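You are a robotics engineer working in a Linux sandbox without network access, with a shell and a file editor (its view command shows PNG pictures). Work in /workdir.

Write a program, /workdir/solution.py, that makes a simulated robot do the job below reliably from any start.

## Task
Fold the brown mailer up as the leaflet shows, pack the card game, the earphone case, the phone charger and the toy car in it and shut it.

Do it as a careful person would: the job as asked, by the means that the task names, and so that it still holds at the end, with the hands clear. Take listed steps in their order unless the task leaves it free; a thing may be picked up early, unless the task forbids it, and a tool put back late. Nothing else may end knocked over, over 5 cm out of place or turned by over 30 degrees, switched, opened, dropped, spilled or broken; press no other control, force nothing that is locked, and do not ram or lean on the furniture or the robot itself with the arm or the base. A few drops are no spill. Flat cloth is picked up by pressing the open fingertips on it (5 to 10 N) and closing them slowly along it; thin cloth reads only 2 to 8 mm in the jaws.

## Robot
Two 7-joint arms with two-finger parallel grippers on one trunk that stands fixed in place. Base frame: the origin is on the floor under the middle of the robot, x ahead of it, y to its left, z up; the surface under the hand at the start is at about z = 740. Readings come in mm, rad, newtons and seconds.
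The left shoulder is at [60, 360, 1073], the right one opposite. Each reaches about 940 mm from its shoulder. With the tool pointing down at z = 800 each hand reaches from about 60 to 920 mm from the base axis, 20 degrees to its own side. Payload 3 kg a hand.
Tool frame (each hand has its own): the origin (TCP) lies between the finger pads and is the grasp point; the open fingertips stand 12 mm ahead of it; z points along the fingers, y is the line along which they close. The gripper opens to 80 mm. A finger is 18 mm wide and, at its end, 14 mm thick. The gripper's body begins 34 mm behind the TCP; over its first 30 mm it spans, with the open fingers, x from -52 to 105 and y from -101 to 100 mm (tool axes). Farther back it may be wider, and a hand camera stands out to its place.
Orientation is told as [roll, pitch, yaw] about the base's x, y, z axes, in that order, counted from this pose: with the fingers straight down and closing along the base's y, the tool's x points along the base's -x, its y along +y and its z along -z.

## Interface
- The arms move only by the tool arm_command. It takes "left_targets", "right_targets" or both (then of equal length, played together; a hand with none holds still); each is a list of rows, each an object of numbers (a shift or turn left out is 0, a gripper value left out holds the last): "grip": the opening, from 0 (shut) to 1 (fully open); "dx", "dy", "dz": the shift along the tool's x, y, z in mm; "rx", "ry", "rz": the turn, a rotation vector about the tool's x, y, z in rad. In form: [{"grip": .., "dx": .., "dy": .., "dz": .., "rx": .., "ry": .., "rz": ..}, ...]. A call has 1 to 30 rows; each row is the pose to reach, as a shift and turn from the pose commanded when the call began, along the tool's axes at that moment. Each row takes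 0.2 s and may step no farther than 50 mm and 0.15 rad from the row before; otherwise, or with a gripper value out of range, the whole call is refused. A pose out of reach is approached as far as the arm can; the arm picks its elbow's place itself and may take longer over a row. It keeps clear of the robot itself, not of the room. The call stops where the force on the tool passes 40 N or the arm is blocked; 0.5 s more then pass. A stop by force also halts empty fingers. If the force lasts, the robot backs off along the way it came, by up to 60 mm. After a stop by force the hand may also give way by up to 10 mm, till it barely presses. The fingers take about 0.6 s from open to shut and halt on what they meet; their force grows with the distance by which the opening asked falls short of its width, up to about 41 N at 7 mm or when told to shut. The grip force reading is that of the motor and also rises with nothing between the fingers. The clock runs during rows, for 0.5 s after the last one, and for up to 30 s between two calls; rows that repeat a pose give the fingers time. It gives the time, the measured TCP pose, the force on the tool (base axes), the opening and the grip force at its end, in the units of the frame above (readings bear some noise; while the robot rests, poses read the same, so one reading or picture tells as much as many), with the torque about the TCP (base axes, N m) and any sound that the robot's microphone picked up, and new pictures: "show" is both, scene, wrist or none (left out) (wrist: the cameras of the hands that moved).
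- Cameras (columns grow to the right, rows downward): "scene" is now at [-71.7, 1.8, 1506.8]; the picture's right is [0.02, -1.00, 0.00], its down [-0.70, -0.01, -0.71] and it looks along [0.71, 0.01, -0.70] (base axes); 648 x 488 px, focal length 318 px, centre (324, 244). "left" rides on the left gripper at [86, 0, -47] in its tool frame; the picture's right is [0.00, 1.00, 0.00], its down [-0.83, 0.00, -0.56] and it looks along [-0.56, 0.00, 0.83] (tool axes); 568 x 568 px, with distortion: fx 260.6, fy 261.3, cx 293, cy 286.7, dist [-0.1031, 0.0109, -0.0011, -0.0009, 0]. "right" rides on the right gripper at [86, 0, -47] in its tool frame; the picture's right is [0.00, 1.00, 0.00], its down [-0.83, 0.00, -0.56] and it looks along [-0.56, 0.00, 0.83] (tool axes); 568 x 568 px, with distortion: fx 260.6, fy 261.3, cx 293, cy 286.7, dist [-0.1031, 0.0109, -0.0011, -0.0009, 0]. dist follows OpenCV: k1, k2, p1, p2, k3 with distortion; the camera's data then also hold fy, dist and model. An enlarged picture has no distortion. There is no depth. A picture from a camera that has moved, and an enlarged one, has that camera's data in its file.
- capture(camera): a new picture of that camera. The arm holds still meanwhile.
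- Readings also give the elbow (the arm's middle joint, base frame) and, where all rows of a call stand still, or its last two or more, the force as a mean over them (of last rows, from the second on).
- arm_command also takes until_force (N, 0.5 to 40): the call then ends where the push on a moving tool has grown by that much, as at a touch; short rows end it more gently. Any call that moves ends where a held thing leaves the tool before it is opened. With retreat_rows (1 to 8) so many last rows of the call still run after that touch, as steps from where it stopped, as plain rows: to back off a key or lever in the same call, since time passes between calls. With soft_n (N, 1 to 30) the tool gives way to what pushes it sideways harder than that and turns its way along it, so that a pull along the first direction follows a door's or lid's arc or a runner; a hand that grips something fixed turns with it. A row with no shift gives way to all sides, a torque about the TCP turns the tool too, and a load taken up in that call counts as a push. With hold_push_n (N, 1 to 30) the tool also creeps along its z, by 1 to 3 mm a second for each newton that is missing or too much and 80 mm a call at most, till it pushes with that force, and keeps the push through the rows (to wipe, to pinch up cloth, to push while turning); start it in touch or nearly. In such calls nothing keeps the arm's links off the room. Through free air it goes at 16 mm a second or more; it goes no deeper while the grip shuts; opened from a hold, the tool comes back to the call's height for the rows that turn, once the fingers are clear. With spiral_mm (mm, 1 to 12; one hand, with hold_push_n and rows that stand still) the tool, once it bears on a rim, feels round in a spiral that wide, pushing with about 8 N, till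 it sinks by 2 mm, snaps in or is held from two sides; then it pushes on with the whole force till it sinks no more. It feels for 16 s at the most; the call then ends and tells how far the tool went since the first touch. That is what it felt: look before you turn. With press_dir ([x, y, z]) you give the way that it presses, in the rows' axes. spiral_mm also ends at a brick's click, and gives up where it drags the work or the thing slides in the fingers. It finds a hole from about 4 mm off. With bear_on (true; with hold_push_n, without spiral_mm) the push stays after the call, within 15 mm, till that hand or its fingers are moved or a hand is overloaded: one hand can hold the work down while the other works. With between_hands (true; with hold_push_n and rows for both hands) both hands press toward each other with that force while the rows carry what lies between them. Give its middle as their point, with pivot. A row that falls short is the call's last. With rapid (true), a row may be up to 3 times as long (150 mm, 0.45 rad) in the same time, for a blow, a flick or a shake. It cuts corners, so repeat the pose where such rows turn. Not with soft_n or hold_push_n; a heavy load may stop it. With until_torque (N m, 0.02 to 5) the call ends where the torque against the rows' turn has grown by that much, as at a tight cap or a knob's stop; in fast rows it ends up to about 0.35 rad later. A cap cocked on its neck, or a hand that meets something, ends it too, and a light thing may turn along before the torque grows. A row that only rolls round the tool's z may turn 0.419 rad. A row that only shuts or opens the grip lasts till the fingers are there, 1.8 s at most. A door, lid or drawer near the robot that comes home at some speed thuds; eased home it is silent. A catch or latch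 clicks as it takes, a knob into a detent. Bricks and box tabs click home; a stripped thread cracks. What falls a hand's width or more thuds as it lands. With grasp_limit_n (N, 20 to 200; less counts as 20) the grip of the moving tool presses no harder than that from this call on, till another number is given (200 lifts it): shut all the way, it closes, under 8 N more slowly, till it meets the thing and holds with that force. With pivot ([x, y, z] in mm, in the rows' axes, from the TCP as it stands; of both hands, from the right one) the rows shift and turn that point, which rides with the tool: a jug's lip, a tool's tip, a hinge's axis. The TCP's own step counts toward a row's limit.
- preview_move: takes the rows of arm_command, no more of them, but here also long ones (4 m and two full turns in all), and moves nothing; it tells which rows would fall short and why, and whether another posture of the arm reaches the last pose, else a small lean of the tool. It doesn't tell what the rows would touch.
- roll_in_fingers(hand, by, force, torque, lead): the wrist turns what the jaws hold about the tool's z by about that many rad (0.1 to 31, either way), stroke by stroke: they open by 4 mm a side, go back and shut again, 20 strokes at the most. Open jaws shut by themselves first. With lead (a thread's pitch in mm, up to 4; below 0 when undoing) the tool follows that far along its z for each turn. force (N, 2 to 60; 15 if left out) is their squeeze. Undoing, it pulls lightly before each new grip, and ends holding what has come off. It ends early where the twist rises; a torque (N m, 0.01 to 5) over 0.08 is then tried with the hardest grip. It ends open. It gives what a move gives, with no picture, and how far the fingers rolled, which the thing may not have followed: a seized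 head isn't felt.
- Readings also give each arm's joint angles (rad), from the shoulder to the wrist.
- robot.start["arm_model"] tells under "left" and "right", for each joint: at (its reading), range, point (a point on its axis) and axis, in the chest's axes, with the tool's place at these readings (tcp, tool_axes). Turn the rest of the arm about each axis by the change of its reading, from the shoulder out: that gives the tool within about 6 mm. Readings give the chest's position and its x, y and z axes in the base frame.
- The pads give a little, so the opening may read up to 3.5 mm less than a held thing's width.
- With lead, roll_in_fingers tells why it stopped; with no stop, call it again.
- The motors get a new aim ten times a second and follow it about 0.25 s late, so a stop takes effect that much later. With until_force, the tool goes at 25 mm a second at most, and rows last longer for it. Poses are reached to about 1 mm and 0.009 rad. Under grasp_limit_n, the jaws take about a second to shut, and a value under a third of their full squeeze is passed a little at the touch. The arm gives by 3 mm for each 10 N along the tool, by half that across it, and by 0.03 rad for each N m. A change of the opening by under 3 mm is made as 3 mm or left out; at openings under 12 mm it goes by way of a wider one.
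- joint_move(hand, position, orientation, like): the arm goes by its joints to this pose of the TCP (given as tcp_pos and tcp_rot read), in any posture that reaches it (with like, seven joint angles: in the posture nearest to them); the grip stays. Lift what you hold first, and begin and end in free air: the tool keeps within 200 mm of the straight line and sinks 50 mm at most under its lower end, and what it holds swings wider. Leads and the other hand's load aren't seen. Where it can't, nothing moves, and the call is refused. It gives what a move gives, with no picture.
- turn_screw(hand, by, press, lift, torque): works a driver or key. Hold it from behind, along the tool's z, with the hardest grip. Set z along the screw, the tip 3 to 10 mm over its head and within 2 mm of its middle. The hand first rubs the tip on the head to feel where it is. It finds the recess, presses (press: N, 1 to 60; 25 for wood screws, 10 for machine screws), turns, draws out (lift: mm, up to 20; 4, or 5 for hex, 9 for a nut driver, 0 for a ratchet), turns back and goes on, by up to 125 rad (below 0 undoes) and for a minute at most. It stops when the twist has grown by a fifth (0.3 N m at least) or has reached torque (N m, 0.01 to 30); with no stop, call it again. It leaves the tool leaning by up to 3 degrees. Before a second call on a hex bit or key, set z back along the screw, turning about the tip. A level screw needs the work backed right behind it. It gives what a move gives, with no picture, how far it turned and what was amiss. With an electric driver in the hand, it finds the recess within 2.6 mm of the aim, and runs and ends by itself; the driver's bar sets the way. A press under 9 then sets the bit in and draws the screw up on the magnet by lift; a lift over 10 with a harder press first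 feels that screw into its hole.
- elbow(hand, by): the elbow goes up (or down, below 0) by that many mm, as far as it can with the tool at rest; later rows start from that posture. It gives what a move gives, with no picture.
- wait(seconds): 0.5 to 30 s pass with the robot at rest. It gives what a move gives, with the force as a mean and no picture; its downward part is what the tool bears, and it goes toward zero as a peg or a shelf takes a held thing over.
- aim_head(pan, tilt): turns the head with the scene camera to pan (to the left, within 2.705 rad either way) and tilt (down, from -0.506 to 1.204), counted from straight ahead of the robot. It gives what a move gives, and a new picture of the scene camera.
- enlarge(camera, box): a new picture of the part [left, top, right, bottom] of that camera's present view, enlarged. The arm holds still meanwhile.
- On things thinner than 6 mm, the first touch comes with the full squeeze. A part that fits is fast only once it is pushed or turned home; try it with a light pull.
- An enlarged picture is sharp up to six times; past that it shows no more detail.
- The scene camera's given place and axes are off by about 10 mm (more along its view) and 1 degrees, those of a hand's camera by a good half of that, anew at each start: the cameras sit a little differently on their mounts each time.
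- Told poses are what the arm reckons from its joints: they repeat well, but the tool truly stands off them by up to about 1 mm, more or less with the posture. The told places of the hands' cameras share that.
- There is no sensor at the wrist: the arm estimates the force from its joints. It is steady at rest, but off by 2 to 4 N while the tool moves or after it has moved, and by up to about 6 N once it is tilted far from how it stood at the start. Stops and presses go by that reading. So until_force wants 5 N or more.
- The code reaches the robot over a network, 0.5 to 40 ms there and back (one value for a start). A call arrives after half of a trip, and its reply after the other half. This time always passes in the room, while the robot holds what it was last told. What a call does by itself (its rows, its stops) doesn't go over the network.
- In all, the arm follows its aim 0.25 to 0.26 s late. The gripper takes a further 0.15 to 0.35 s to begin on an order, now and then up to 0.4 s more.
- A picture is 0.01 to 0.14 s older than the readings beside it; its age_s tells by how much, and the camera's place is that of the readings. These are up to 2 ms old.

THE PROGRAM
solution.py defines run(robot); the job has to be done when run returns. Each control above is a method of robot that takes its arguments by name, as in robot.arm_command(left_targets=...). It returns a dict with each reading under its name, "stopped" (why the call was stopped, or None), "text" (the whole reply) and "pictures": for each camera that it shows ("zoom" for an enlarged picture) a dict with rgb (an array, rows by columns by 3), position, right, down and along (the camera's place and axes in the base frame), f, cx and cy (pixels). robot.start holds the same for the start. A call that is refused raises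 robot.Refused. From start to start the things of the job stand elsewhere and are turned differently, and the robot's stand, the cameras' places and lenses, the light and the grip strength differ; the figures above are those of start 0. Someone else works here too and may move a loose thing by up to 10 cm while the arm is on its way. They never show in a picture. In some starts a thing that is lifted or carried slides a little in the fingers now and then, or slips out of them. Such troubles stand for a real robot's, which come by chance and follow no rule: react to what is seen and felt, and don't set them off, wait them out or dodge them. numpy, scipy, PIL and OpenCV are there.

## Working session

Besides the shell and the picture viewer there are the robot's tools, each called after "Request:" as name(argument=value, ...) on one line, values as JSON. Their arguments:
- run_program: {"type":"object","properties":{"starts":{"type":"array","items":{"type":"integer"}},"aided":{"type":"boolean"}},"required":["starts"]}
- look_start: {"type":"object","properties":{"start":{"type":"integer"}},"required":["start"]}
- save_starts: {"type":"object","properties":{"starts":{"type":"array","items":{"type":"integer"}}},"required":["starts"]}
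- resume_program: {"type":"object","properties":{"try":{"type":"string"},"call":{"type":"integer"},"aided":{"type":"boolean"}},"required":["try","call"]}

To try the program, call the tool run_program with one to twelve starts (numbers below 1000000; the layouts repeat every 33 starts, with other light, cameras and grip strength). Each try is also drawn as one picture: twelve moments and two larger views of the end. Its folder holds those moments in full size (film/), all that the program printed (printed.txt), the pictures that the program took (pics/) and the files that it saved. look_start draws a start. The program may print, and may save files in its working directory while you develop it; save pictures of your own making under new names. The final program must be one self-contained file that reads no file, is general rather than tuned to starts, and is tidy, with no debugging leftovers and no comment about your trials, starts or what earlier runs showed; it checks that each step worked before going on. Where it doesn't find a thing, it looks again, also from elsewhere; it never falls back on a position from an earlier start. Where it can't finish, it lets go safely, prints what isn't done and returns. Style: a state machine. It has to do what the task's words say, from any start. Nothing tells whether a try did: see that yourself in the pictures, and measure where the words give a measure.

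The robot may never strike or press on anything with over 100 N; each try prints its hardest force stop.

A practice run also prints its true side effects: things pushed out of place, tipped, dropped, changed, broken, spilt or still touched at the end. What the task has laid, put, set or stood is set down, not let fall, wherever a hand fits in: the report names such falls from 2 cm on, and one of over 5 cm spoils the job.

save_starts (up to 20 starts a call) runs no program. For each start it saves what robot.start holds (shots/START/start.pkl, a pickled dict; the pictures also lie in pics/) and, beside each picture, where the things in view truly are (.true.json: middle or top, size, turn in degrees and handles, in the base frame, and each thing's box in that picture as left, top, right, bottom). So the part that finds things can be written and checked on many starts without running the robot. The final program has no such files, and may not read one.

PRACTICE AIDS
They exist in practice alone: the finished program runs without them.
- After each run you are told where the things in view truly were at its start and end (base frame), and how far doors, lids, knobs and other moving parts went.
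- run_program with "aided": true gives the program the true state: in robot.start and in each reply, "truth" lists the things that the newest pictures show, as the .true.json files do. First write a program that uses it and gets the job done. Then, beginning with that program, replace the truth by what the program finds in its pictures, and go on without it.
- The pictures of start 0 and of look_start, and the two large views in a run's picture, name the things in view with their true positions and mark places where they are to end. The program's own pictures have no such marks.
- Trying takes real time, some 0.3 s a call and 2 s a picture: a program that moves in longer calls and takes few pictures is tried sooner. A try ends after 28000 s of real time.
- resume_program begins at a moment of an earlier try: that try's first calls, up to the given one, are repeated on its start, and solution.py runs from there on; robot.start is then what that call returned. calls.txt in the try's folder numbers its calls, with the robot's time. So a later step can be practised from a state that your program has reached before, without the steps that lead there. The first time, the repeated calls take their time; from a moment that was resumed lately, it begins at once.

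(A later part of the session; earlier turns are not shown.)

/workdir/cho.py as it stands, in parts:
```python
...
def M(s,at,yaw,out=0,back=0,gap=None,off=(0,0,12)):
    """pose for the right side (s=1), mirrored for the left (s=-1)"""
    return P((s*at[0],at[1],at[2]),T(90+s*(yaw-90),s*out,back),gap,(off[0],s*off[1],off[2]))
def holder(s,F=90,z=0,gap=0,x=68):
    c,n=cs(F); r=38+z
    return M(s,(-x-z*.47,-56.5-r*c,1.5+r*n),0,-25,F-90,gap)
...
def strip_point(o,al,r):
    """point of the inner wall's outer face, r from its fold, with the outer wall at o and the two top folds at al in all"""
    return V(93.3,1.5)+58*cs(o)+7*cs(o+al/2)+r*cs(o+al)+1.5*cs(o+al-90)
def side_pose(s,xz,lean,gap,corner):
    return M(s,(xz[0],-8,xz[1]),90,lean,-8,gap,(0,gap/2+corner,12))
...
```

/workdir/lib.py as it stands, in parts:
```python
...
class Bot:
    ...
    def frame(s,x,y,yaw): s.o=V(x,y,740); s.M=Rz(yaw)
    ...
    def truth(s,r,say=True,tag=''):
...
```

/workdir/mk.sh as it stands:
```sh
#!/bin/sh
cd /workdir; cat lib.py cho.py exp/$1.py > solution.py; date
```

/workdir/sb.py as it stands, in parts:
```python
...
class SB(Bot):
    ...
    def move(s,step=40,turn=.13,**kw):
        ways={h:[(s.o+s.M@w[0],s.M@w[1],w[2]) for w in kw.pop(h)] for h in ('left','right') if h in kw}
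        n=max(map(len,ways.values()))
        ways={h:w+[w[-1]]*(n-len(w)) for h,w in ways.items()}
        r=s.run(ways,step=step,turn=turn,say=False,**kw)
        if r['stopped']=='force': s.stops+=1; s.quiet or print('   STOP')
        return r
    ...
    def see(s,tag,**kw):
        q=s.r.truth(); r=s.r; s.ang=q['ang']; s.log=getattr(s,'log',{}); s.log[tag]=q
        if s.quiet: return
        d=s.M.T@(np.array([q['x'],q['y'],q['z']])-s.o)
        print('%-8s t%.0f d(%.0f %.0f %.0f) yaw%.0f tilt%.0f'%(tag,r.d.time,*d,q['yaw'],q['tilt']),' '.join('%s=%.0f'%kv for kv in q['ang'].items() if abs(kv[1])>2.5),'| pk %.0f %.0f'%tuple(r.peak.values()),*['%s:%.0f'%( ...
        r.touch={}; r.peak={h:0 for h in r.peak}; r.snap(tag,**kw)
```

Request:
resume_program(try="030_start3", call=66, aided=true)

```text
start 3: the program ran to its end; ended at 124 s after 16 calls; force stops 0; side effects: parcel front is still touched; picture: runs/031_start3/film.png
truly, at the start (base frame, mm): brown mailer middle [608.0, 56.0, 741.0], turned 3.0 degrees; card game middle [704.0, -373.0, 753.0], turned -151.0 degrees; brown mailer inside top [608.0, 60.0, 743.0], turned 3.0 degrees; earphone case middle [769.0, -326.0, 755.0], turned -60.0 degrees; phone charger middle [717.0, -245.0, 755.0], turned -66.0 degrees; toy car middle [646.0, -288.0, 754.0], turned -50.0 degrees; brown mailer back wall middle [603.0, 142.0, 741.0], turned to -0.0 degrees (shut 90.0, open 0.0); brown mailer lid middle [598.0, 225.0, 741.0], turned to -0.0 degrees (shut 90.0, open 0.0); brown mailer left back ear middle [488.0, 133.0, 741.0], turned to 0.0 degrees (shut 90.0, open 0.0); brown mailer right back ear middle [718.0, 147.0, 741.0], turned to 0.0 degrees (shut 90.0, open 0.0);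 brown mailer left outer wall middle [486.0, 49.0, 741.0], turned to -0.0 degrees (shut 90.0, open 0.0); brown mailer right outer wall middle [730.0, 64.0, 741.0], turned to -0.0 degrees (shut 90.0, open 0.0); brown mailer front wall middle [613.0, -29.0, 741.0], turned to 0.0 degrees (shut 90.0, open 0.0); brown mailer left lid wing middle [495.0, 220.0, 741.0], turned to 0.0 degrees (shut 90.0, open 0.0); brown mailer right lid wing middle [701.0, 233.0, 741.0], turned to 0.0 degrees (shut 90.0, open 0.0); brown mailer left wall top middle [453.0, 47.0, 741.0], turned to -0.0 degrees (shut 90.0, open 0.0)
truly, at the end (base frame, mm): brown mailer middle [561.0, 120.0, 742.0], turned -90.0 degrees; card game middle [704.0, -373.0, 753.0], turned -151.0 degrees; brown mailer inside top [565.0, 120.0, 743.0], turned -90.0 degrees; earphone case middle [769.0, -326.0, 755.0], turned -60.0 degrees; phone charger middle [717.0, -245.0, 755.0], turned -66.0 degrees; toy car middle [646.0, -288.0, 754.0], turned -50.0 degrees; brown mailer right front ear middle [504.0, 5.0, 769.0], turned to -0.6 degrees (shut 90.0, open 0.0); brown mailer left wall top middle [562.0, 210.0, 801.0], turned to 69.7 degrees (shut 90.0, open 0.0); brown mailer front wall middle [504.0, 120.0, 770.0], turned to 89.6 degrees (shut 90.0, open 0.0); brown mailer left inner wall middle [561.0, 206.0, 773.0], turned to 108.5 degrees (shut 90.0, open 0.0); brown mailer left outer wall middle [562.0, 213.0, 771.0], turned to 89.8 degrees (shut 90.0, open 0.0); brown mailer left lid wing middle [638.0, 222.0, 852.0], turned to 3.7 degrees (shut 90.0, open 0.0); brown mailer left front ear middle [530.0, 210.0, 769.0], turned to 89.5 degrees (shut 90.0, open 0.0); brown mailer right outer wall middle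 [560.0, -3.0, 742.0], turned to 0.8 degrees (shut 90.0, open 0.0); brown mailer left back ear middle [594.0, 210.0, 770.0], turned to 89.5 degrees (shut 90.0, open 0.0); brown mailer right wall top middle [560.0, -35.0, 742.0], turned to 1.3 degrees (shut 90.0, open 0.0)
truly, parts that move: brown mailer back wall turns from 90 (shut) to 0 (open) degrees: -0 at the start, -0 to 156.2 on the way, 88.1 at the end; brown mailer lid turns from 90 (shut) to 0 (open) degrees: -0 at the start, -48.5 to 32.8 on the way, -18.3 at the end; brown mailer left back ear turns from 90 (shut) to 0 (open) degrees: 0 at the start, -58.7 to 172 on the way, 89.5 at the end; brown mailer right back ear turns from 90 (shut) to 0 (open) degrees: 0 at the start, -58.7 to 0 on the way, -26.9 at the end; brown mailer left outer wall turns from 90 (shut) to 0 (open) degrees: -0 at the start, -1.9 to 90.4 on the way, 89.8 at the end; brown mailer right outer wall turns from 90 (shut) to 0 (open) degrees: -0 at the start, -0 to 2.7 on the way, 0.8 at the end; brown mailer front wall turns from 90 (shut) to 0 (open) degrees: 0 at the start, 0 to 92.1 on the way, 89.6 at the end; brown mailer left lid wing turns from 90 (shut) to 0 (open) degrees: 0 at the start, -2.8 to 3.7 on the way, 3.7 at the end
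160 t=113 l[-84.  -7.  28.] F[-1. -1.  3.] g29 r[ 68. -56.  40.] F[-1. -2.  2.] g3
  TRUTH  ([561.0, 120.0, 741.0], -90.0, 0) Lo=90 Lt=99 Li=57 Ro=1 Rt=1 F=90 B=88 LFe=90 RFe=-1 LBe=90
clamp t=115 l[-89.  -6.  28.] F[ 0. -2. 17.] g9 r[ 69. -56.  40.] F[ 2. -1.  1.] g3
  TRUTH  ([562.0, 118.0, 742.0], -91.0, 0) Lo=90 Lt=71 Li=109 Ro=1 Rt=1 F=90 B=88 LFe=90 RFe=-1 LBe=90
time: 114.8
left_tcp_pos: [552.4, 209.4, 779.6]
left_tcp_rot: [0.0, -0.145, -0.002]
left_wrist_force: [-2.2, -0.2, 17.3]
left_mean force: [-2.18, -0.17, 17.36]
left_torque: [0.1, 0.08, -0.14]
left_finger_gap: 9.4
left_grasp_force: 20.4
left_joint angles: [0.721, 0.503, -0.323, 2.374, 0.538, 0.18, -0.082]
left_elbow: [242.9, 234.0, 1312.1]
right_tcp_pos: [504.0, 45.5, 791.3]
right_tcp_rot: [-0.009, -0.438, 1.567]
right_wrist_force: [-1.2, -2.4, 1.1]
right_mean force: [-1.33, -2.51, 1.26]
right_torque: [-0.02, -0.25, -0.16]
right_finger_gap: 2.9
right_grasp_force: 36.9
right_joint angles: [-0.028, 0.759, 0.656, 2.168, -0.344, 0.129, -0.791]
right_elbow: [325.8, -316.9, 1256.8]
left joints allow a turn about the tool's z of: [4.712, -2.618]
chest position: [-0.2, -0.2, 1073.0]
chest axes: [[1.0, 0.0, 0.0004], [0.0, 1.0, 0.0002], [-0.0004, -0.0002, 1.0]]
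head pan, tilt: [-0.087, 0.846]
open t=117 l[-89.  -7.  21.] F[-0.  1.  0.] g26 r[ 68. -56.  40.] F[ 0. -1.  2.] g3
  TRUTH  ([561.0, 120.0, 742.0], -90.0, 0) Lo=90 Lt=70 Li=109 Ro=1 Rt=1 F=90 B=88 LFe=90 RFe=-1 LBe=90
push t=119 l[-99. -19.  20.] F[ 4. -1. -0.] g27 r[ 67. -56.  40.] F[-3.  1. -0.] g3
  TRUTH  ([561.0, 121.0, 742.0], -90.0, 0) Lo=90 Lt=70 Li=109 Ro=1 Rt=1 F=90 B=88 LFe=90 RFe=-1 LBe=90
free t=121 l[-89.  -3.  69.] F[-1.  0.  1.] g0 r[ 69. -56.  40.] F[-1. -1.  0.] g3
  TRUTH  ([561.0, 120.0, 742.0], -90.0, 0) Lo=90 Lt=70 Li=109 Ro=1 Rt=1 F=90 LFe=90 RFe=-1 LBe=90 Lw=4
press t=123 l[-89.  -3.  64.] F[-3. -7. 28.] g0 r[ 69. -56.  40.] F[-1.  1. -2.] g3
  TRUTH  ([561.0, 120.0, 741.0], -90.0, 0) Lo=90 Lt=70 Li=108 Ro=1 Rt=1 F=89 LFe=90 RFe=-1 LBe=90 Lw=4
done t=124 l[-89.  -3. 101.] F[ 0. -0.  0.] g0 r[ 69. -56.  40.] F[ 1. -1.  3.] g3
  TRUTH  ([561.0, 120.0, 742.0], -90.0, 0) Lo=90 Lt=70 Li=108 Ro=1 Rt=1 F=90 LFe=90 RFe=-1 LBe=90 Lw=4
  TRUTH  ([561.0, 120.0, 742.0], -90.0, 0) Lo=90 Lt=70 Li=108 Ro=1 Rt=1 F=90 LFe=90 RFe=-1 LBe=90 Lw=4
```

```bash
cd /workdir
cat > exp/e21.py <<'E'
def main(b,robot):
    b.frame(560,120,-90); s=-1; mv=lambda way,**k:b.move(left=way,**k)
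    b.was(left=side_pose(s,strip_point(90,100,44),22,60,0),right=holder(s,90,0,0,68))
    way=[]
    for al,lean in ((115,14),(130,5),(145,-4),(158,-10)):
        q=strip_point(90,al,42); way.append(side_pose(s,q,lean,(98.5-q[0])/np.cos(lean*D)+1,0))
    c=lambda g,lean,z=25,x=95.:M(s,(x-max(g,9)/2,-8,z),90,lean,-8,g)
    mv(way+[c(19,-7,25,97.5),c(14,-4,25,96),c(9,-1),c(4,0),c(4,0),c(4,0)],step=[8]*4+[3]*6); b.see('clamp')
    q=lambda z,g,y=-28,x=89.8:M(s,(x,y,z),90,0,0,g)
    mv([b.here('left',30)]*2+[q(27,30)])
    for x in (108,114):
        mv([q(27,30,-28,x)],step=4); b.see('push')
        mv([q(20,30,-28,x)],step=3); b.see('down')
        mv([q(10,30,-28,x)],step=3); b.see('palm')
        mv([q(12,30,-28,95),q(27,30)],step=5); b.see('free')
        if b.ang['Lt']>85: break
    mv([q(100,30,-20)]); b.see('done')
    b.truth(robot.enlarge(camera='right',box=[0,0,568,568]))
E
./mk.sh e21
```

```text
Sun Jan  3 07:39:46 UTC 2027
```

Request:
resume_program(try="030_start3", call=66, aided=true)

```text
start 3: the program ran to its end; ended at 130 s after 23 calls; force stops 0; side effects: parcel front is still touched; picture: runs/032_start3/film.png
truly, at the start (base frame, mm): brown mailer middle [608.0, 56.0, 741.0], turned 3.0 degrees; card game middle [704.0, -373.0, 753.0], turned -151.0 degrees; brown mailer inside top [608.0, 60.0, 743.0], turned 3.0 degrees; earphone case middle [769.0, -326.0, 755.0], turned -60.0 degrees; phone charger middle [717.0, -245.0, 755.0], turned -66.0 degrees; toy car middle [646.0, -288.0, 754.0], turned -50.0 degrees; brown mailer back wall middle [603.0, 142.0, 741.0], turned to -0.0 degrees (shut 90.0, open 0.0); brown mailer lid middle [598.0, 225.0, 741.0], turned to -0.0 degrees (shut 90.0, open 0.0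); brown mailer left back ear middle [488.0, 133.0, 741.0], turned to 0.0 degrees (shut 90.0, open 0.0); brown mailer right back ear middle [718.0, 147.0, 741.0], turned to 0.0 degrees (shut 90.0, open 0.0); brown mailer left outer wall middle [486.0, 49.0, 741.0], turned to -0.0 degrees (shut 90.0, open 0.0); brown mailer right outer wall middle [730.0, 64.0, 741.0], turned to -0.0 degrees (shut 90.0, open 0.0); brown mailer front wall middle [613.0, -29.0, 741.0], turned to 0.0 degrees (shut 90.0, open 0.0); brown mailer left lid wing middle [495.0, 220.0, 741.0], turned to 0.0 degrees (shut 90.0, open 0.0); brown mailer right lid wing middle [701.0, 233.0, 741.0], turned to 0.0 degrees (shut 90.0, open 0.0); brown mailer left wall top middle [453.0, 47.0, 741.0], turned to -0.0 degrees (shut 90.0, open 0.0)
truly, at the end (base frame, mm): brown mailer middle [561.0, 120.0, 742.0], turned -90.0 degrees; card game middle [704.0, -373.0, 753.0], turned -151.0 degrees; brown mailer inside top [565.0, 120.0, 743.0], turned -90.0 degrees; earphone case middle [769.0, -326.0, 755.0], turned -60.0 degrees; phone charger middle [717.0, -245.0, 755.0], turned -66.0 degrees; toy car middle [646.0, -288.0, 754.0], turned -50.0 degrees; brown mailer right front ear middle [503.0, 6.0, 769.0], turned to -0.6 degrees (shut 90.0, open 0.0); brown mailer left wall top middle [561.0, 210.0, 800.0], turned to 81.2 degrees (shut 90.0, open 0.0); brown mailer front wall middle [504.0, 120.0, 770.0], turned to 89.8 degrees (shut 90.0, open 0.0); brown mailer left inner wall middle [561.0, 207.0, 772.0], turned to 98.0 degrees (shut 90.0, open 0.0); brown mailer left front ear middle [529.0, 210.0, 769.0], turned to 89.5 degrees (shut 90.0, open 0.0); brown mailer left outer wall middle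 [561.0, 214.0, 771.0], turned to 89.6 degrees (shut 90.0, open 0.0); brown mailer right outer wall middle [560.0, -2.0, 742.0], turned to 0.8 degrees (shut 90.0, open 0.0); brown mailer left lid wing middle [638.0, 223.0, 852.0], turned to 3.8 degrees (shut 90.0, open 0.0); brown mailer left back ear middle [594.0, 210.0, 770.0], turned to 89.5 degrees (shut 90.0, open 0.0); brown mailer right wall top middle [560.0, -35.0, 742.0], turned to 1.3 degrees (shut 90.0, open 0.0)
truly, parts that move: brown mailer back wall turns from 90 (shut) to 0 (open) degrees: -0 at the start, -0 to 88.2 on the way, 88.1 at the end; brown mailer lid turns from 90 (shut) to 0 (open) degrees: -0 at the start, -0 to -0 on the way, -0 at the end; brown mailer left back ear turns from 90 (shut) to 0 (open) degrees: 0 at the start, 0 to 90 on the way, 89.5 at the end; brown mailer right back ear turns from 90 (shut) to 0 (open) degrees: 0 at the start, 0 to 0 on the way, 0 at the end; brown mailer left outer wall turns from 90 (shut) to 0 (open) degrees: -0 at the start, -0 to 90.4 on the way, 89.6 at the end; brown mailer right outer wall turns from 90 (shut) to 0 (open) degrees: -0 at the start, -0 to 0.8 on the way, 0.8 at the end; brown mailer front wall turns from 90 (shut) to 0 (open) degrees: 0 at the start, 0 to 89.9 on the way, 89.8 at the end; brown mailer left lid wing turns from 90 (shut) to 0 (open) degrees: 0 at the start, 0 to 3.8 on the way, 3.8 at the end
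clamp t=114 l[-89.  -6.  31.] F[-0. -1. 12.] g10 r[ 68. -56.  40.] F[ 1. -1. -1.] g3
  TRUTH  ([561.0, 119.0, 741.0], -91.0, 0) Lo=90 Lt=69 Li=108 Ro=1 Rt=1 F=90 LFe=90 RFe=-1 LBe=90 Lw=4
push t=118 l[-104.  -28.   28.] F[11. -2.  1.] g32 r[ 64. -57.  40.] F[-12.  -0.  -1.] g3
  TRUTH  ([560.0, 124.0, 742.0], -90.0, 0) Lo=90 Lt=71 Li=104 Ro=1 Rt=1 F=90 LFe=90 RFe=-1 LBe=90 Lw=4
down t=119 l[-103.  -27.   25.] F[10. -2. 10.] g32 r[ 65. -57.  40.] F[-12.  -0.  -0.] g3
  TRUTH  ([560.0, 124.0, 741.0], -90.0, 0) Lo=90 Lt=70 Li=104 Ro=1 Rt=1 F=90 LFe=90 RFe=-1 LBe=90 Lw=4
palm t=121 l[-102.  -26.   17.] F[11. -0. 12.] g31 r[ 65. -57.  40.] F[-13.  -1.   1.] g3
  TRUTH  ([560.0, 124.0, 742.0], -90.0, 0) Lo=90 Lt=70 Li=105 Ro=1 Rt=1 F=90 B=88 LFe=90 RFe=-1 LBe=90
free t=123 l[-89. -27.  28.] F[1. 1. 1.] g30 r[ 68. -56.  40.] F[-2. -0. -0.] g3
  TRUTH  ([561.0, 120.0, 742.0], -90.0, 0) Lo=88 Lt=68 Li=91 Ro=1 Rt=1 F=90 B=88 LFe=89 RFe=-1 LBe=89
push t=125 l[-107.  -28.   28.] F[15. -2.  1.] g32 r[ 63. -57.  40.] F[-15.   2.   1.] g3
  TRUTH  ([560.0, 126.0, 742.0], -90.0, 0) Lo=90 Lt=69 Li=110 Ro=1 Rt=1 F=90 LFe=90 RFe=-1 LBe=90 Lw=4
down t=126 l[-107.  -27.   25.] F[13. -2.  9.] g32 r[ 63. -57.  40.] F[-14.   1.   2.] g3
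  TRUTH  ([560.0, 125.0, 742.0], -90.0, 0) Lo=90 Lt=80 Li=100 Ro=1 Rt=1 F=89 LFe=90 RFe=-1 LBe=90 Lw=4
   TXT ['heard: click, click']
palm t=127 l[-107.  -26.   16.] F[14.  1. 10.] g32 r[ 63. -57.  40.] F[-14.   2.   1.] g3
  TRUTH  ([560.0, 125.0, 742.0], -90.0, 0) Lo=90 Lt=80 Li=100 Ro=1 Rt=1 F=89 B=87 LFe=90 RFe=-1 LBe=90
free t=129 l[-90. -27.  28.] F[-0.  1.  1.] g30 r[ 68. -56.  40.] F[-1. -1.  0.] g3
  TRUTH  ([561.0, 120.0, 742.0], -90.0, 0) Lo=90 Lt=81 Li=98 Ro=1 Rt=1 F=90 B=88 LFe=90 RFe=-1 LBe=90
done t=130 l[-90. -20. 100.] F[-1.  0.  1.] g30 r[ 68. -56.  40.] F[-1. -0. -1.] g3
  TRUTH  ([561.0, 120.0, 742.0], -90.0, 0) Lo=90 Lt=81 Li=98 Ro=1 Rt=1 F=90 LFe=90 RFe=-1 LBe=90 Lw=4
  TRUTH  ([561.0, 120.0, 742.0], -90.0, 0) Lo=90 Lt=81 Li=98 Ro=1 Rt=1 F=90 LFe=90 RFe=-1 LBe=90 Lw=4
```

```bash
cd /workdir; cat lib.py; cat cho.py; cat exp/e20.py; cat exp/e21.py
```

```text
import numpy as np, cv2
from scipy.spatial.transform import Rotation as Rot
np.set_printoptions(precision=1,suppress=True,linewidth=200)
R0=np.diag([-1.,1,-1])
D=np.pi/180
def rpy2R(r): return Rot.from_euler('xyz',r).as_matrix()@R0
def R2rpy(R): return Rot.from_matrix(R@R0).as_euler('xyz')
def rv(v): return Rot.from_rotvec(v).as_matrix()
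def Rz(a): return rv([0,0,a*D])
def Rx(a): return rv([a*D,0,0])
def Ry(a): return rv([0,a*D,0])
def V(*a): return np.array(a,float)
def logR(R): return Rot.from_matrix(R).as_rotvec()
HANDS=('left','right')
SH={'left outer wall':'Lo','left wall top':'Lt','left inner wall':'Li','right outer wall':'Ro','right wall top':'Rt','right inner wall':'Ri',
 'front wall':'F','back wall':'B','lid':'lid','tuck flap':'tuck','left front ear':'LFe','right front ear':'RFe','left back ear':'LBe','right back ear':'RBe','left lid wing':'Lw','right lid wing':'Rw'}
class Bot:
    def __init__(s,robot):
        s.r=robot; s.last=robot.start; s.p={}; s.R={}; s.g={}
        for h in HANDS: s.sync(h); s.g[h]=None
        s.o=V(0,0,740); s.M=np.eye(3); s.ang={}; s.n=0
    def sync(s,h):
        s.p[h]=np.array(s.last[h+'_tcp_pos'],float); s.R[h]=rpy2R(s.last[h+'_tcp_rot'])
    def frame(s,x,y,yaw): s.o=V(x,y,740); s.M=Rz(yaw)
    def W(s,tip,R,off=(0,0,12)):
        """pose of tcp in base, for tool point off at tip (mailer frame)"""
        Rw=s.M@R
        return s.o+s.M@np.array(tip,float)-Rw@np.array(off,float),Rw
    def tip(s,h,off=(0,0,12)):
        p=np.array(s.last[h+'_tcp_pos']); R=rpy2R(s.last[h+'_tcp_rot'])
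        return s.M.T@(p+R@np.array(off,float)-s.o)
    def F(s,h): return s.M.T@np.array(s.last[h+'_wrist_force'])
    def dense(s,h,way,step,turn):
        out=[]; p,R=s.p[h],s.R[h]; cnt=[]
        for w in way:
            d=np.linalg.norm(w[0]-p); a=np.linalg.norm(logR(R.T@w[1]))
            cnt.append(int(max(np.ceil(d/step-1e-6),np.ceil(a/turn-1e-6),1))); p,R=w[0],w[1]
        return cnt
    def run(s,ways,step=40,turn=.13,say=True,tag='',**kw):
        cn=[s.dense(h,w,step,turn) for h,w in ways.items()]
        cnt=np.max(cn,0); seq={}
        for h,way in ways.items():
            p,R=s.p[h],s.R[h]; seq[h]=[]
            for w,n in zip(way,cnt):
                r=logR(R.T@w[1])
                for i in range(1,n+1):
                    seq[h].append((p+(w[0]-p)*i/n,R@rv(r*i/n),w[2] if len(w)>2 else None))
                p,R=w[0],w[1]
        N=int(sum(cnt)); k=0
        while k<N:
            m=min(30,N-k)
            for h in ways:
                for j in range(m):
                    if np.linalg.norm(logR(s.R[h].T@seq[h][k+j][1]))>2.9: m=j; break
            args={}
            for h in ways:
                rows=[]
                for p,R,g in seq[h][k:k+m]:
                    row=dict(zip(('dx','dy','dz','rx','ry','rz'),map(float,np.r_[s.R[h].T@(p-s.p[h]),logR(s.R[h].T@R)])))
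                    if g is not None: row['grip']=float(np.clip(g/80,0,1)); s.g[h]=g
                    rows.append(row)
                args[h+'_targets']=rows
            s.last=r=s.r.arm_command(**args,**kw); k+=m
            bad=r['stopped'] is not None
            for h in ways:
                s.p[h],s.R[h]=seq[h][k-1][:2]
                e=np.linalg.norm(np.array(r[h+'_tcp_pos'])-s.p[h]); ea=np.linalg.norm(logR(s.R[h].T@rpy2R(r[h+'_tcp_rot'])))
                if bad or e>22 or ea>.1 or 'hold_push_n' in kw or 'soft_n' in kw:
                    if not bad and 'hold_push_n' not in kw and 'soft_n' not in kw: print('   OFF',h,round(e,1),round(ea,3))
                    s.sync(h)
            extra=[l for l in r['text'].split('\n') if l and not l.startswith(('left_','right_','time:','chest ','head ','left joints allow','right joints allow'))]
            extra=[l.replace('the commanded pose now lies on the row\'s line, as far along as the tool got','').replace('the force on the tool changed by as much as was asked','touch')[:200] for l in extra]
            if extra: print('   TXT',extra)
            if bad: break
        if say: print(tag,'t=%.0f'%r['time'],*[f"{h[0]} tip{s.tip(h)} F{s.F(h)} g{r[h+'_finger_gap']}" for h in ways])
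        return r
    def go(s,h,*way,**kw): return s.run({h:way},**kw)
    def to(s,h,tip,R,g=None,off=(0,0,12),**kw): return s.run({h:[s.W(tip,R,off)+(g,)]},**kw)
    def wait(s,t): s.last=s.r.wait(seconds=t)
    def truth(s,r,say=True,tag=''):
        a={}; pose=None
        for t in r.get('truth',[]):
            n=t['name']
            if n=='brown mailer': pose=t
            if n[13:] in SH: a[SH[n[13:]]]=t['now']
        s.ang.update(a); s.things={t['name']:t for t in r.get('truth',[])}
        if pose: s.pose=pose
        if say: print('  TRUTH',tag,(pose['centre'],pose['yaw'],pose['tilt']) if pose else None,' '.join(f'{k}={a[k]:.0f}' for k in SH.values() if k in a))
        return a
    def look(s,tag='',size=200,reframe=False,cam='scene',at=(0,40,40)):
        if cam=='scene':
            if not hasattr(s,'sc'): s.sc=s.r.capture(camera='scene')['pictures']['scene']
            c=s.sc; d=s.o+s.M@np.array(at,float)-c['position']; z=d@c['along']
            u=c['cx']+c['f']*(d@c['right'])/z; v=c['cy']+c['f']*(d@c['down'])/z
            r=s.r.enlarge(camera='scene',box=[int(u-size/2),int(v-size*.375),int(u+size/2),int(v+size*.375)])
        else: r=s.r.capture(camera=cam)
        a=s.truth(r,tag=tag)
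        if reframe: s.frame(s.pose['centre'][0],s.pose['centre'][1],s.pose['yaw'])
        return a
def T(yaw=0,lx=0,ly=0):
    """tool orientation in the mailer frame: yaw 0 = camera toward -x, closing along y; lean: body leans toward +x by lx, +y by ly (deg)"""
    return rv([-ly*D,lx*D,0])@Rz(yaw)@R0
def _move(s,step=40,turn=.13,**kw):
    ways={h:[(s.o+s.M@w[0],s.M@w[1],w[2]) for w in kw.pop(h)] for h in ('left','right') if h in kw}
    n=max(map(len,ways.values()))
    ways={h:w+[w[-1]]*(n-len(w)) for h,w in ways.items()}
    r=s.run(ways,step=step,turn=turn,say=False,**kw)
    if r['stopped'] and 'until_force' not in kw and getattr(s,'strict',True): s.see('STOP'); raise Halt()
    return r
def _dense(s,h,way,step,turn):
    st=np.resize(step,len(way)) if np.ndim(step) else [step]*len(way); p,R=s.p[h],s.R[h]; cnt=[]
    for w,t in zip(way,st):
        cnt.append(int(max(np.ceil(np.linalg.norm(w[0]-p)/t-1e-6),np.ceil(np.linalg.norm(logR(R.T@w[1]))/turn-1e-6),1))); p,R=w[0],w[1]
    return cnt
def _see(s,tag,size=180,**kw):
    print(tag,'t=%.0f'%s.last['time'],*[f"{h[0]}{s.tip(h).round()} F{s.F(h).round()} g{s.last[h+'_finger_gap']:.0f}" for h in HANDS])
    if getattr(s,'joints',0): print('    ',*[f"{h[0]} q{np.array(s.last[h+'_joint angles']).round(1)} el{np.array(s.last[h+'_elbow']).round()}" for h in HANDS])
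    s.look('',size=size)
def _locate(s):
    s.look('locate',reframe=True)
Bot.here=lambda s,h,g=None:(s.M.T@(s.p[h]-s.o),s.M.T@s.R[h],g)
class Halt(Exception): pass
Bot.move=_move; Bot.dense=_dense; Bot.see=_see; Bot.locate=_locate
def run(robot):
    b=Bot(robot)
    try: main(b,robot)
    except Halt: print('halted')
def _was(s,**poses):
    for h,p in poses.items(): s.p[h],s.R[h]=s.o+s.M@p[0],s.M@p[1]; s.g[h]=p[2]
Bot.was=_was
import numpy as np
from scipy.spatial.transform import Rotation as Rot
D=np.pi/180
R0=np.diag([-1.,1,-1])
def rv(v): return Rot.from_rotvec(v).as_matrix()
def Rz(a): return rv([0,0,a*D])
def V(*a): return np.array(a,float)
def cs(a): return V(np.cos(a*D),np.sin(a*D))
def T(yaw=0,lx=0,ly=0): return rv([-ly*D,lx*D,0])@Rz(yaw)@R0
def P(at,R,gap=None,off=(0,0,12)): return (V(*at)-R@V(*off),R,gap)
UP=(-9,0,12); LOW=(9,0,12)
def front_arc(th,x=-70):
    c,s=cs(th); lam=np.interp(th,[100,170],[30,18]); R=T(90,np.interp(th,[40,80],[-8,0]),-lam)
    if th<=60: return P((x,-56.5-58*c-1.5*s+8,1.5+58*s-1.5*c-13.9),R,0,UP)
    r=np.interp(th,[60,120,180],[42,46,47]); y,z=-56.5-r*c-1.5*s,1.5+r*s-1.5*c
    z+=max(0,18*np.sin((th+lam-180)*D))
    return P((x,y,z),R,0,UP)
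def fold_front(b):
    Rh=T(270,0,25); R=T(90,-8,-30); x=-70; h=lambda z:P((50,21,z),Rh,50,LOW)
    b.move(left=[h(50),h(9)],right=[P((x,-128,60),R,0,UP),P((x,-126,10),R,0,UP)])
    b.move(left=[h(5),h(-5)],right=[P((x,-122,-8),R,0,UP),P((x,-112,-21),R,0,UP)],step=[16,6])
    b.move(right=[P((x,-106.5,-21),R,0,UP)]+[front_arc(a) for a in (0,10,20,30,40,50,60,75,90,105,120,135,147)],step=12); b.wait(6); b.see('F150')
    b.move(right=[front_arc(a) for a in (140,120,100,80)]+[P((x,-110,75),R,0,UP)],step=20)
    b.move(left=[h(20),P((0,120,70),Rh)],step=[10,40]); b.see('F rel')
def back_arc(th,x=-62,lam=None):
    c,s=cs(th); lam=lam or np.interp(th,[0,20,45,90],[45,55,62,55]); out=np.interp(x,[-60,-30],[-9,0])
    if th<=40: return P((x,56.5+58*c+1.5*s-7,1.5+58*s-1.5*c-7),T(270,out,lam),0,UP)
    r=np.interp(th,[40,90,150],[47,45,47])
    return P((x,56.5+r*c+1.5*s,1.5+r*s-1.5*c),T(270,out,lam),0,UP)
def fold_back(b):
    x=-62; h=lambda y,z,l=24:P((45,y,z),T(90,0,-l),50,LOW); w=lambda y,z,lam=30,x=x:P((x,y,z),T(270,np.interp(x,[-60,-30],[-9,0]),lam),0,UP)
    b.move(right=[h(-40,85),h(5,80),h(-5,30),h(-18,9)],left=[w(200,70),w(260,60),w(290,50),w(289,10)])
    b.move(right=[h(-18,5),h(-18,-6)],left=[w(285,-8),w(275,-21)],step=[16,6])
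    b.move(left=[w(268,-21),w(266,5),w(260,45),w(244,88,40),w(220,125,52),w(185,150,60),w(155,110,60),w(132,60,58),w(120,20,52),w(116,-5,48)],step=25); b.see('B in')
    b.move(left=[w(107,-5,48)]+[back_arc(a) for a in (10,20,30,40,52,65,80)],step=14)
    b.move(left=[back_arc(*a) for a in ((92,-60,49),(105,-50,42),(118,-30,39),(128,-6,38),(136,-8,37))],right=[h(-18,-6,l) for l in (25,26,27,28,29)],step=12); b.see('B135')
    b.move(left=[back_arc(a,-8,36) for a in (138,141,144,146,146)],right=[h(-16,10,29),h(-10,30,30),h(-8,55,32),h(-4,80,35),h(0,88,36)],step=14); b.see('B145')
    b.move(right=[h(-50,80,36),h(-120,70,36),h(-200,80,25)])
    b.move(left=[back_arc(a,-8,l) for a,l in ((148,31),(154,25),(160,20),(165,16))],step=8); b.wait(12); b.see('B152')
    b.move(left=[back_arc(a,-8,l) for a,l in ((155,22),(140,30),(120,37),(100,38),(80,38))]+[w(115,40,38,-8),w(200,50,38,-8)],step=25); b.see('B rel')
def M(s,at,yaw,out=0,back=0,gap=None,off=(0,0,12)):
    """pose for the right side (s=1), mirrored for the left (s=-1)"""
    return P((s*at[0],at[1],at[2]),T(90+s*(yaw-90),s*out,back),gap,(off[0],s*off[1],off[2]))
def holder(s,F=90,z=0,gap=0,x=68):
    c,n=cs(F); r=38+z
    return M(s,(-x-z*.47,-56.5-r*c,1.5+r*n),0,-25,F-90,gap)
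def front_ear(s,e,far=0):
    c,n=cs(e); r=np.interp(e,[0,40,150],[44,39,38]); d=np.interp(e,[0,90,165],[14,13,12])+far
    return M(s,(90+r*c+d*n,-56.5+r*n-d*c,32),np.interp(e,[0,120],[150,138]),np.interp(e,[0,120],[20,8]),0,0)
def back_ear(s,e,far=0):
    c,n=cs(e); k=lambda *v:np.interp(e,[15,60,140],v); d=k(19,14,10)+far; r=k(44,39,38)
    return M(s,(90+r*c+d*n,60-r*n+d*c,k(28,33,34)),k(180,152,110),k(34,26,7),k(-22,-12,-13),0)
def about(p,point,v):
    R=rv(V(*v)*D); return (R@(p[0]-point)+point,R@p[1],p[2])
def up(p,d): return (p[0]+V(0,0,d),p[1],p[2])
def drawn(p,d): return (p[0]-d*p[1][:,2],p[1],p[2])
def fold_ears(b,s,pull=20):
    W='right' if s>0 else 'left'; mv=lambda way,**k:b.move(**{W:way},**k)
    mv([M(s,(150,-90,100),150,20,0,0),front_ear(s,0,18)])
    mv([front_ear(s,e) for e in (0,20,40,60,80,100,120,140,155,166)],step=14); b.see('front ear')
    mv([up(front_ear(s,155,2),45),M(s,(150,10,85),165,30,-10,0),M(s,(180,75,50),180,34,-22),M(s,(168,104,32),180,34,-22),back_ear(s,-25,6)],step=30)
    mv([back_ear(s,e) for e in (-20,0,20,40,60,80,100,120,140,155,170,180)],step=14); b.see('back ear')
    g=lambda y,z,gap:M(s,(91,y,z),90,0,-5,gap)
    mv([up(back_ear(s,165,2),45),g(25,88,44),g(25,88,44),g(36,40,44)]+[g(36,40,0)]*4,step=25); b.see('pinch')
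    mv([about(g(36,40,0),V(0,56.5,1.5),(a*pull,0,0)) for a in (.3,.6,.8,1)],until_force=12); b.see('pull')
    mv([b.here(W,30)]*3+[up(b.here(W),70)],step=25); b.see('ears')
def moved(p,x,y,w,z=0): return (Rz(w)@p[0]+V(x,y,z),Rz(w)@p[1],p[2])
def carry(b,h,grip,x,y,yaw,lift=6):
    d=b.M.T@(V(x,y,740)-b.o); w0=np.arctan2(b.M[1,0],b.M[0,0])/D; n=int(abs(yaw-w0)/8)+2
    b.move(**{h:[up(grip,lift)]+[moved(grip,d[0]*f,d[1]*f,(yaw-w0)*f,lift) for f in np.linspace(0,1,n)[1:]]+[moved(grip,d[0],d[1],yaw-w0,0)]*2},step=[12]+[40]*(n-1)+[10,10],turn=.145)
    b.frame(x,y,yaw)
def gap(p,g): return (p[0],p[1],g)
def strip_point(o,al,r):
    """point of the inner wall's outer face, r from its fold, with the outer wall at o and the two top folds at al in all"""
    return V(93.3,1.5)+58*cs(o)+7*cs(o+al/2)+r*cs(o+al)+1.5*cs(o+al-90)
def side_pose(s,xz,lean,gap,corner):
    return M(s,(xz[0],-8,xz[1]),90,lean,-8,gap,(0,gap/2+corner,12))
def fold_side(b,s,grip):
    W,H=('right','left') if s>0 else ('left','right'); mv=lambda way,**k:b.move(**{W:way},**k)
    p=lambda x,z,lean=22,gap=0,corner=14:side_pose(s,(x,z),lean,gap,corner)
    roll=lambda a:about(grip,V(-93*s,0,0),(0,-a*s,0))
    b.move(**{W:[p(232,90),p(232,40)],H:[roll(0),roll(6.5)]})
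    mv([p(228,22),p(219,15),p(207,15)],step=12); b.see('under')
    b.move(**{W:[p(207,22),side_pose(s,strip_point(16,13,57)+V(-5,-9),22,0,14)],H:[roll(5),roll(0)]},step=12)
    way=[side_pose(s,strip_point(24,20,57)+V(-5,-9),22,0,14)]
    way+=[side_pose(s,strip_point(o,al,47),25,g,14) for o,al,g in ((34,28,10),(45,36,25),(58,48,40),(70,60,55))]
    mv(way,step=14); b.see('up')
    b.move(**{W:[side_pose(s,strip_point(o,al,r),lean,g,c) for o,al,r,lean,g,c in ((82,72,46,25,62,12),(90,85,45,25,62,6),(90,100,44,22,60,0))]},step=12); b.see('over')
    way=[]
    for al,lean in ((115,18),(130,13),(145,8),(160,4)):
        q=strip_point(90,al,42); way.append(side_pose(s,q,lean,(95-q[0])/np.cos(lean*D)+1,0))
    mv(way,step=8); b.see('160')
    mv([M(s,(89.8,-8,20),90,0,-8,4)]*4,step=5); b.see('click')
    q=lambda z,g,y=-8:M(s,(89.8,y,z),90,0,-8,g)
    mv([q(22,26)]*3+[q(76,26,-16),q(76,0,-4),q(68,0,-4)]); b.see('free')
    mv([q(58,0,-4),q(52,0,-4)],step=4); b.see('press')
    mv([q(70,0,-4),q(100,0,-4)],step=[10,30]); b.see('done')
def take(b,s,x,F=86):
    H='left' if s>0 else 'right'
    b.move(**{H:[holder(s,F,55,36,x),holder(s,F,0,36,x)]+[holder(s,F,0,0,x)]*3+[holder(s,90,0,0,x)]},step=[40,20]+[10]*4)
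    return holder(s,90,0,0,x)
def leave(b,s,x):
    H='left' if s>0 else 'right'
    b.move(**{H:[holder(s,90,0,30,x)]*2+[holder(s,90,60,30,x)]},step=25)
def main(b,robot):
    b.frame(454,151,0); b.joints=1
    fold_back(b); b.locate()
    b.move(left=[P((-100,260,110),T(300,0,20))],right=[P((60,-130,100),T(150,10,0),36)])
    g=take(b,-1,68); b.see('take'); carry(b,'right',g,560,120,-90); b.see('carry')
    b.move(left=[M(-1,(260,60,120),150,20,0,0)]); b.locate()
    fold_ears(b,-1); fold_side(b,-1,g)
    b.move(left=[M(-1,(130,-50,120),40,20,0,36)]); leave(b,-1,68); b.move(right=[M(1,(170,-70,120),170,22,0,0)]); b.see('swap'); b.locate()
    g=take(b,1,58); b.see('take'); fold_ears(b,1,8); fold_side(b,1,g); leave(b,1,58)
    b.move(left=[M(-1,(170,-70,120),170,22,0,36)],right=[M(1,(170,-70,120),170,22,0,36)]); b.see('end')
def main(b,robot):
    b.frame(560,120,-90); s=-1; mv=lambda way,**k:b.move(left=way,**k)
    b.was(left=side_pose(s,strip_point(90,100,44),22,60,0),right=holder(s,90,0,0,68))
    way=[]
    for al,lean in ((115,14),(130,5),(145,-4),(158,-10)):
        q=strip_point(90,al,42); way.append(side_pose(s,q,lean,(98.5-q[0])/np.cos(lean*D)+1,0))
    c=lambda g,lean,z=25,x=95.:M(s,(x-max(g,9)/2,-8,z),90,lean,-8,g)
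    mv(way+[c(19,-7,25,97.5),c(14,-4,25,96),c(9,-1),c(4,0),c(4,0),c(4,0)],step=[8]*4+[3]*6); b.see('clamp')
    q=lambda z,g,y=-28,x=89.8:M(s,(x,y,z),90,0,0,g)
    mv([b.here('left',30)]*2+[q(27,30)])
    for x in (108,114):
        mv([q(27,30,-28,x)],step=4); b.see('push')
        mv([q(20,30,-28,x)],step=3); b.see('down')
        mv([q(10,30,-28,x)],step=3); b.see('palm')
        mv([q(12,30,-28,95),q(27,30)],step=5); b.see('free')
        if b.ang['Lt']>85: break
    mv([q(100,30,-20)]); b.see('done')
    b.truth(robot.enlarge(camera='right',box=[0,0,568,568]))
```

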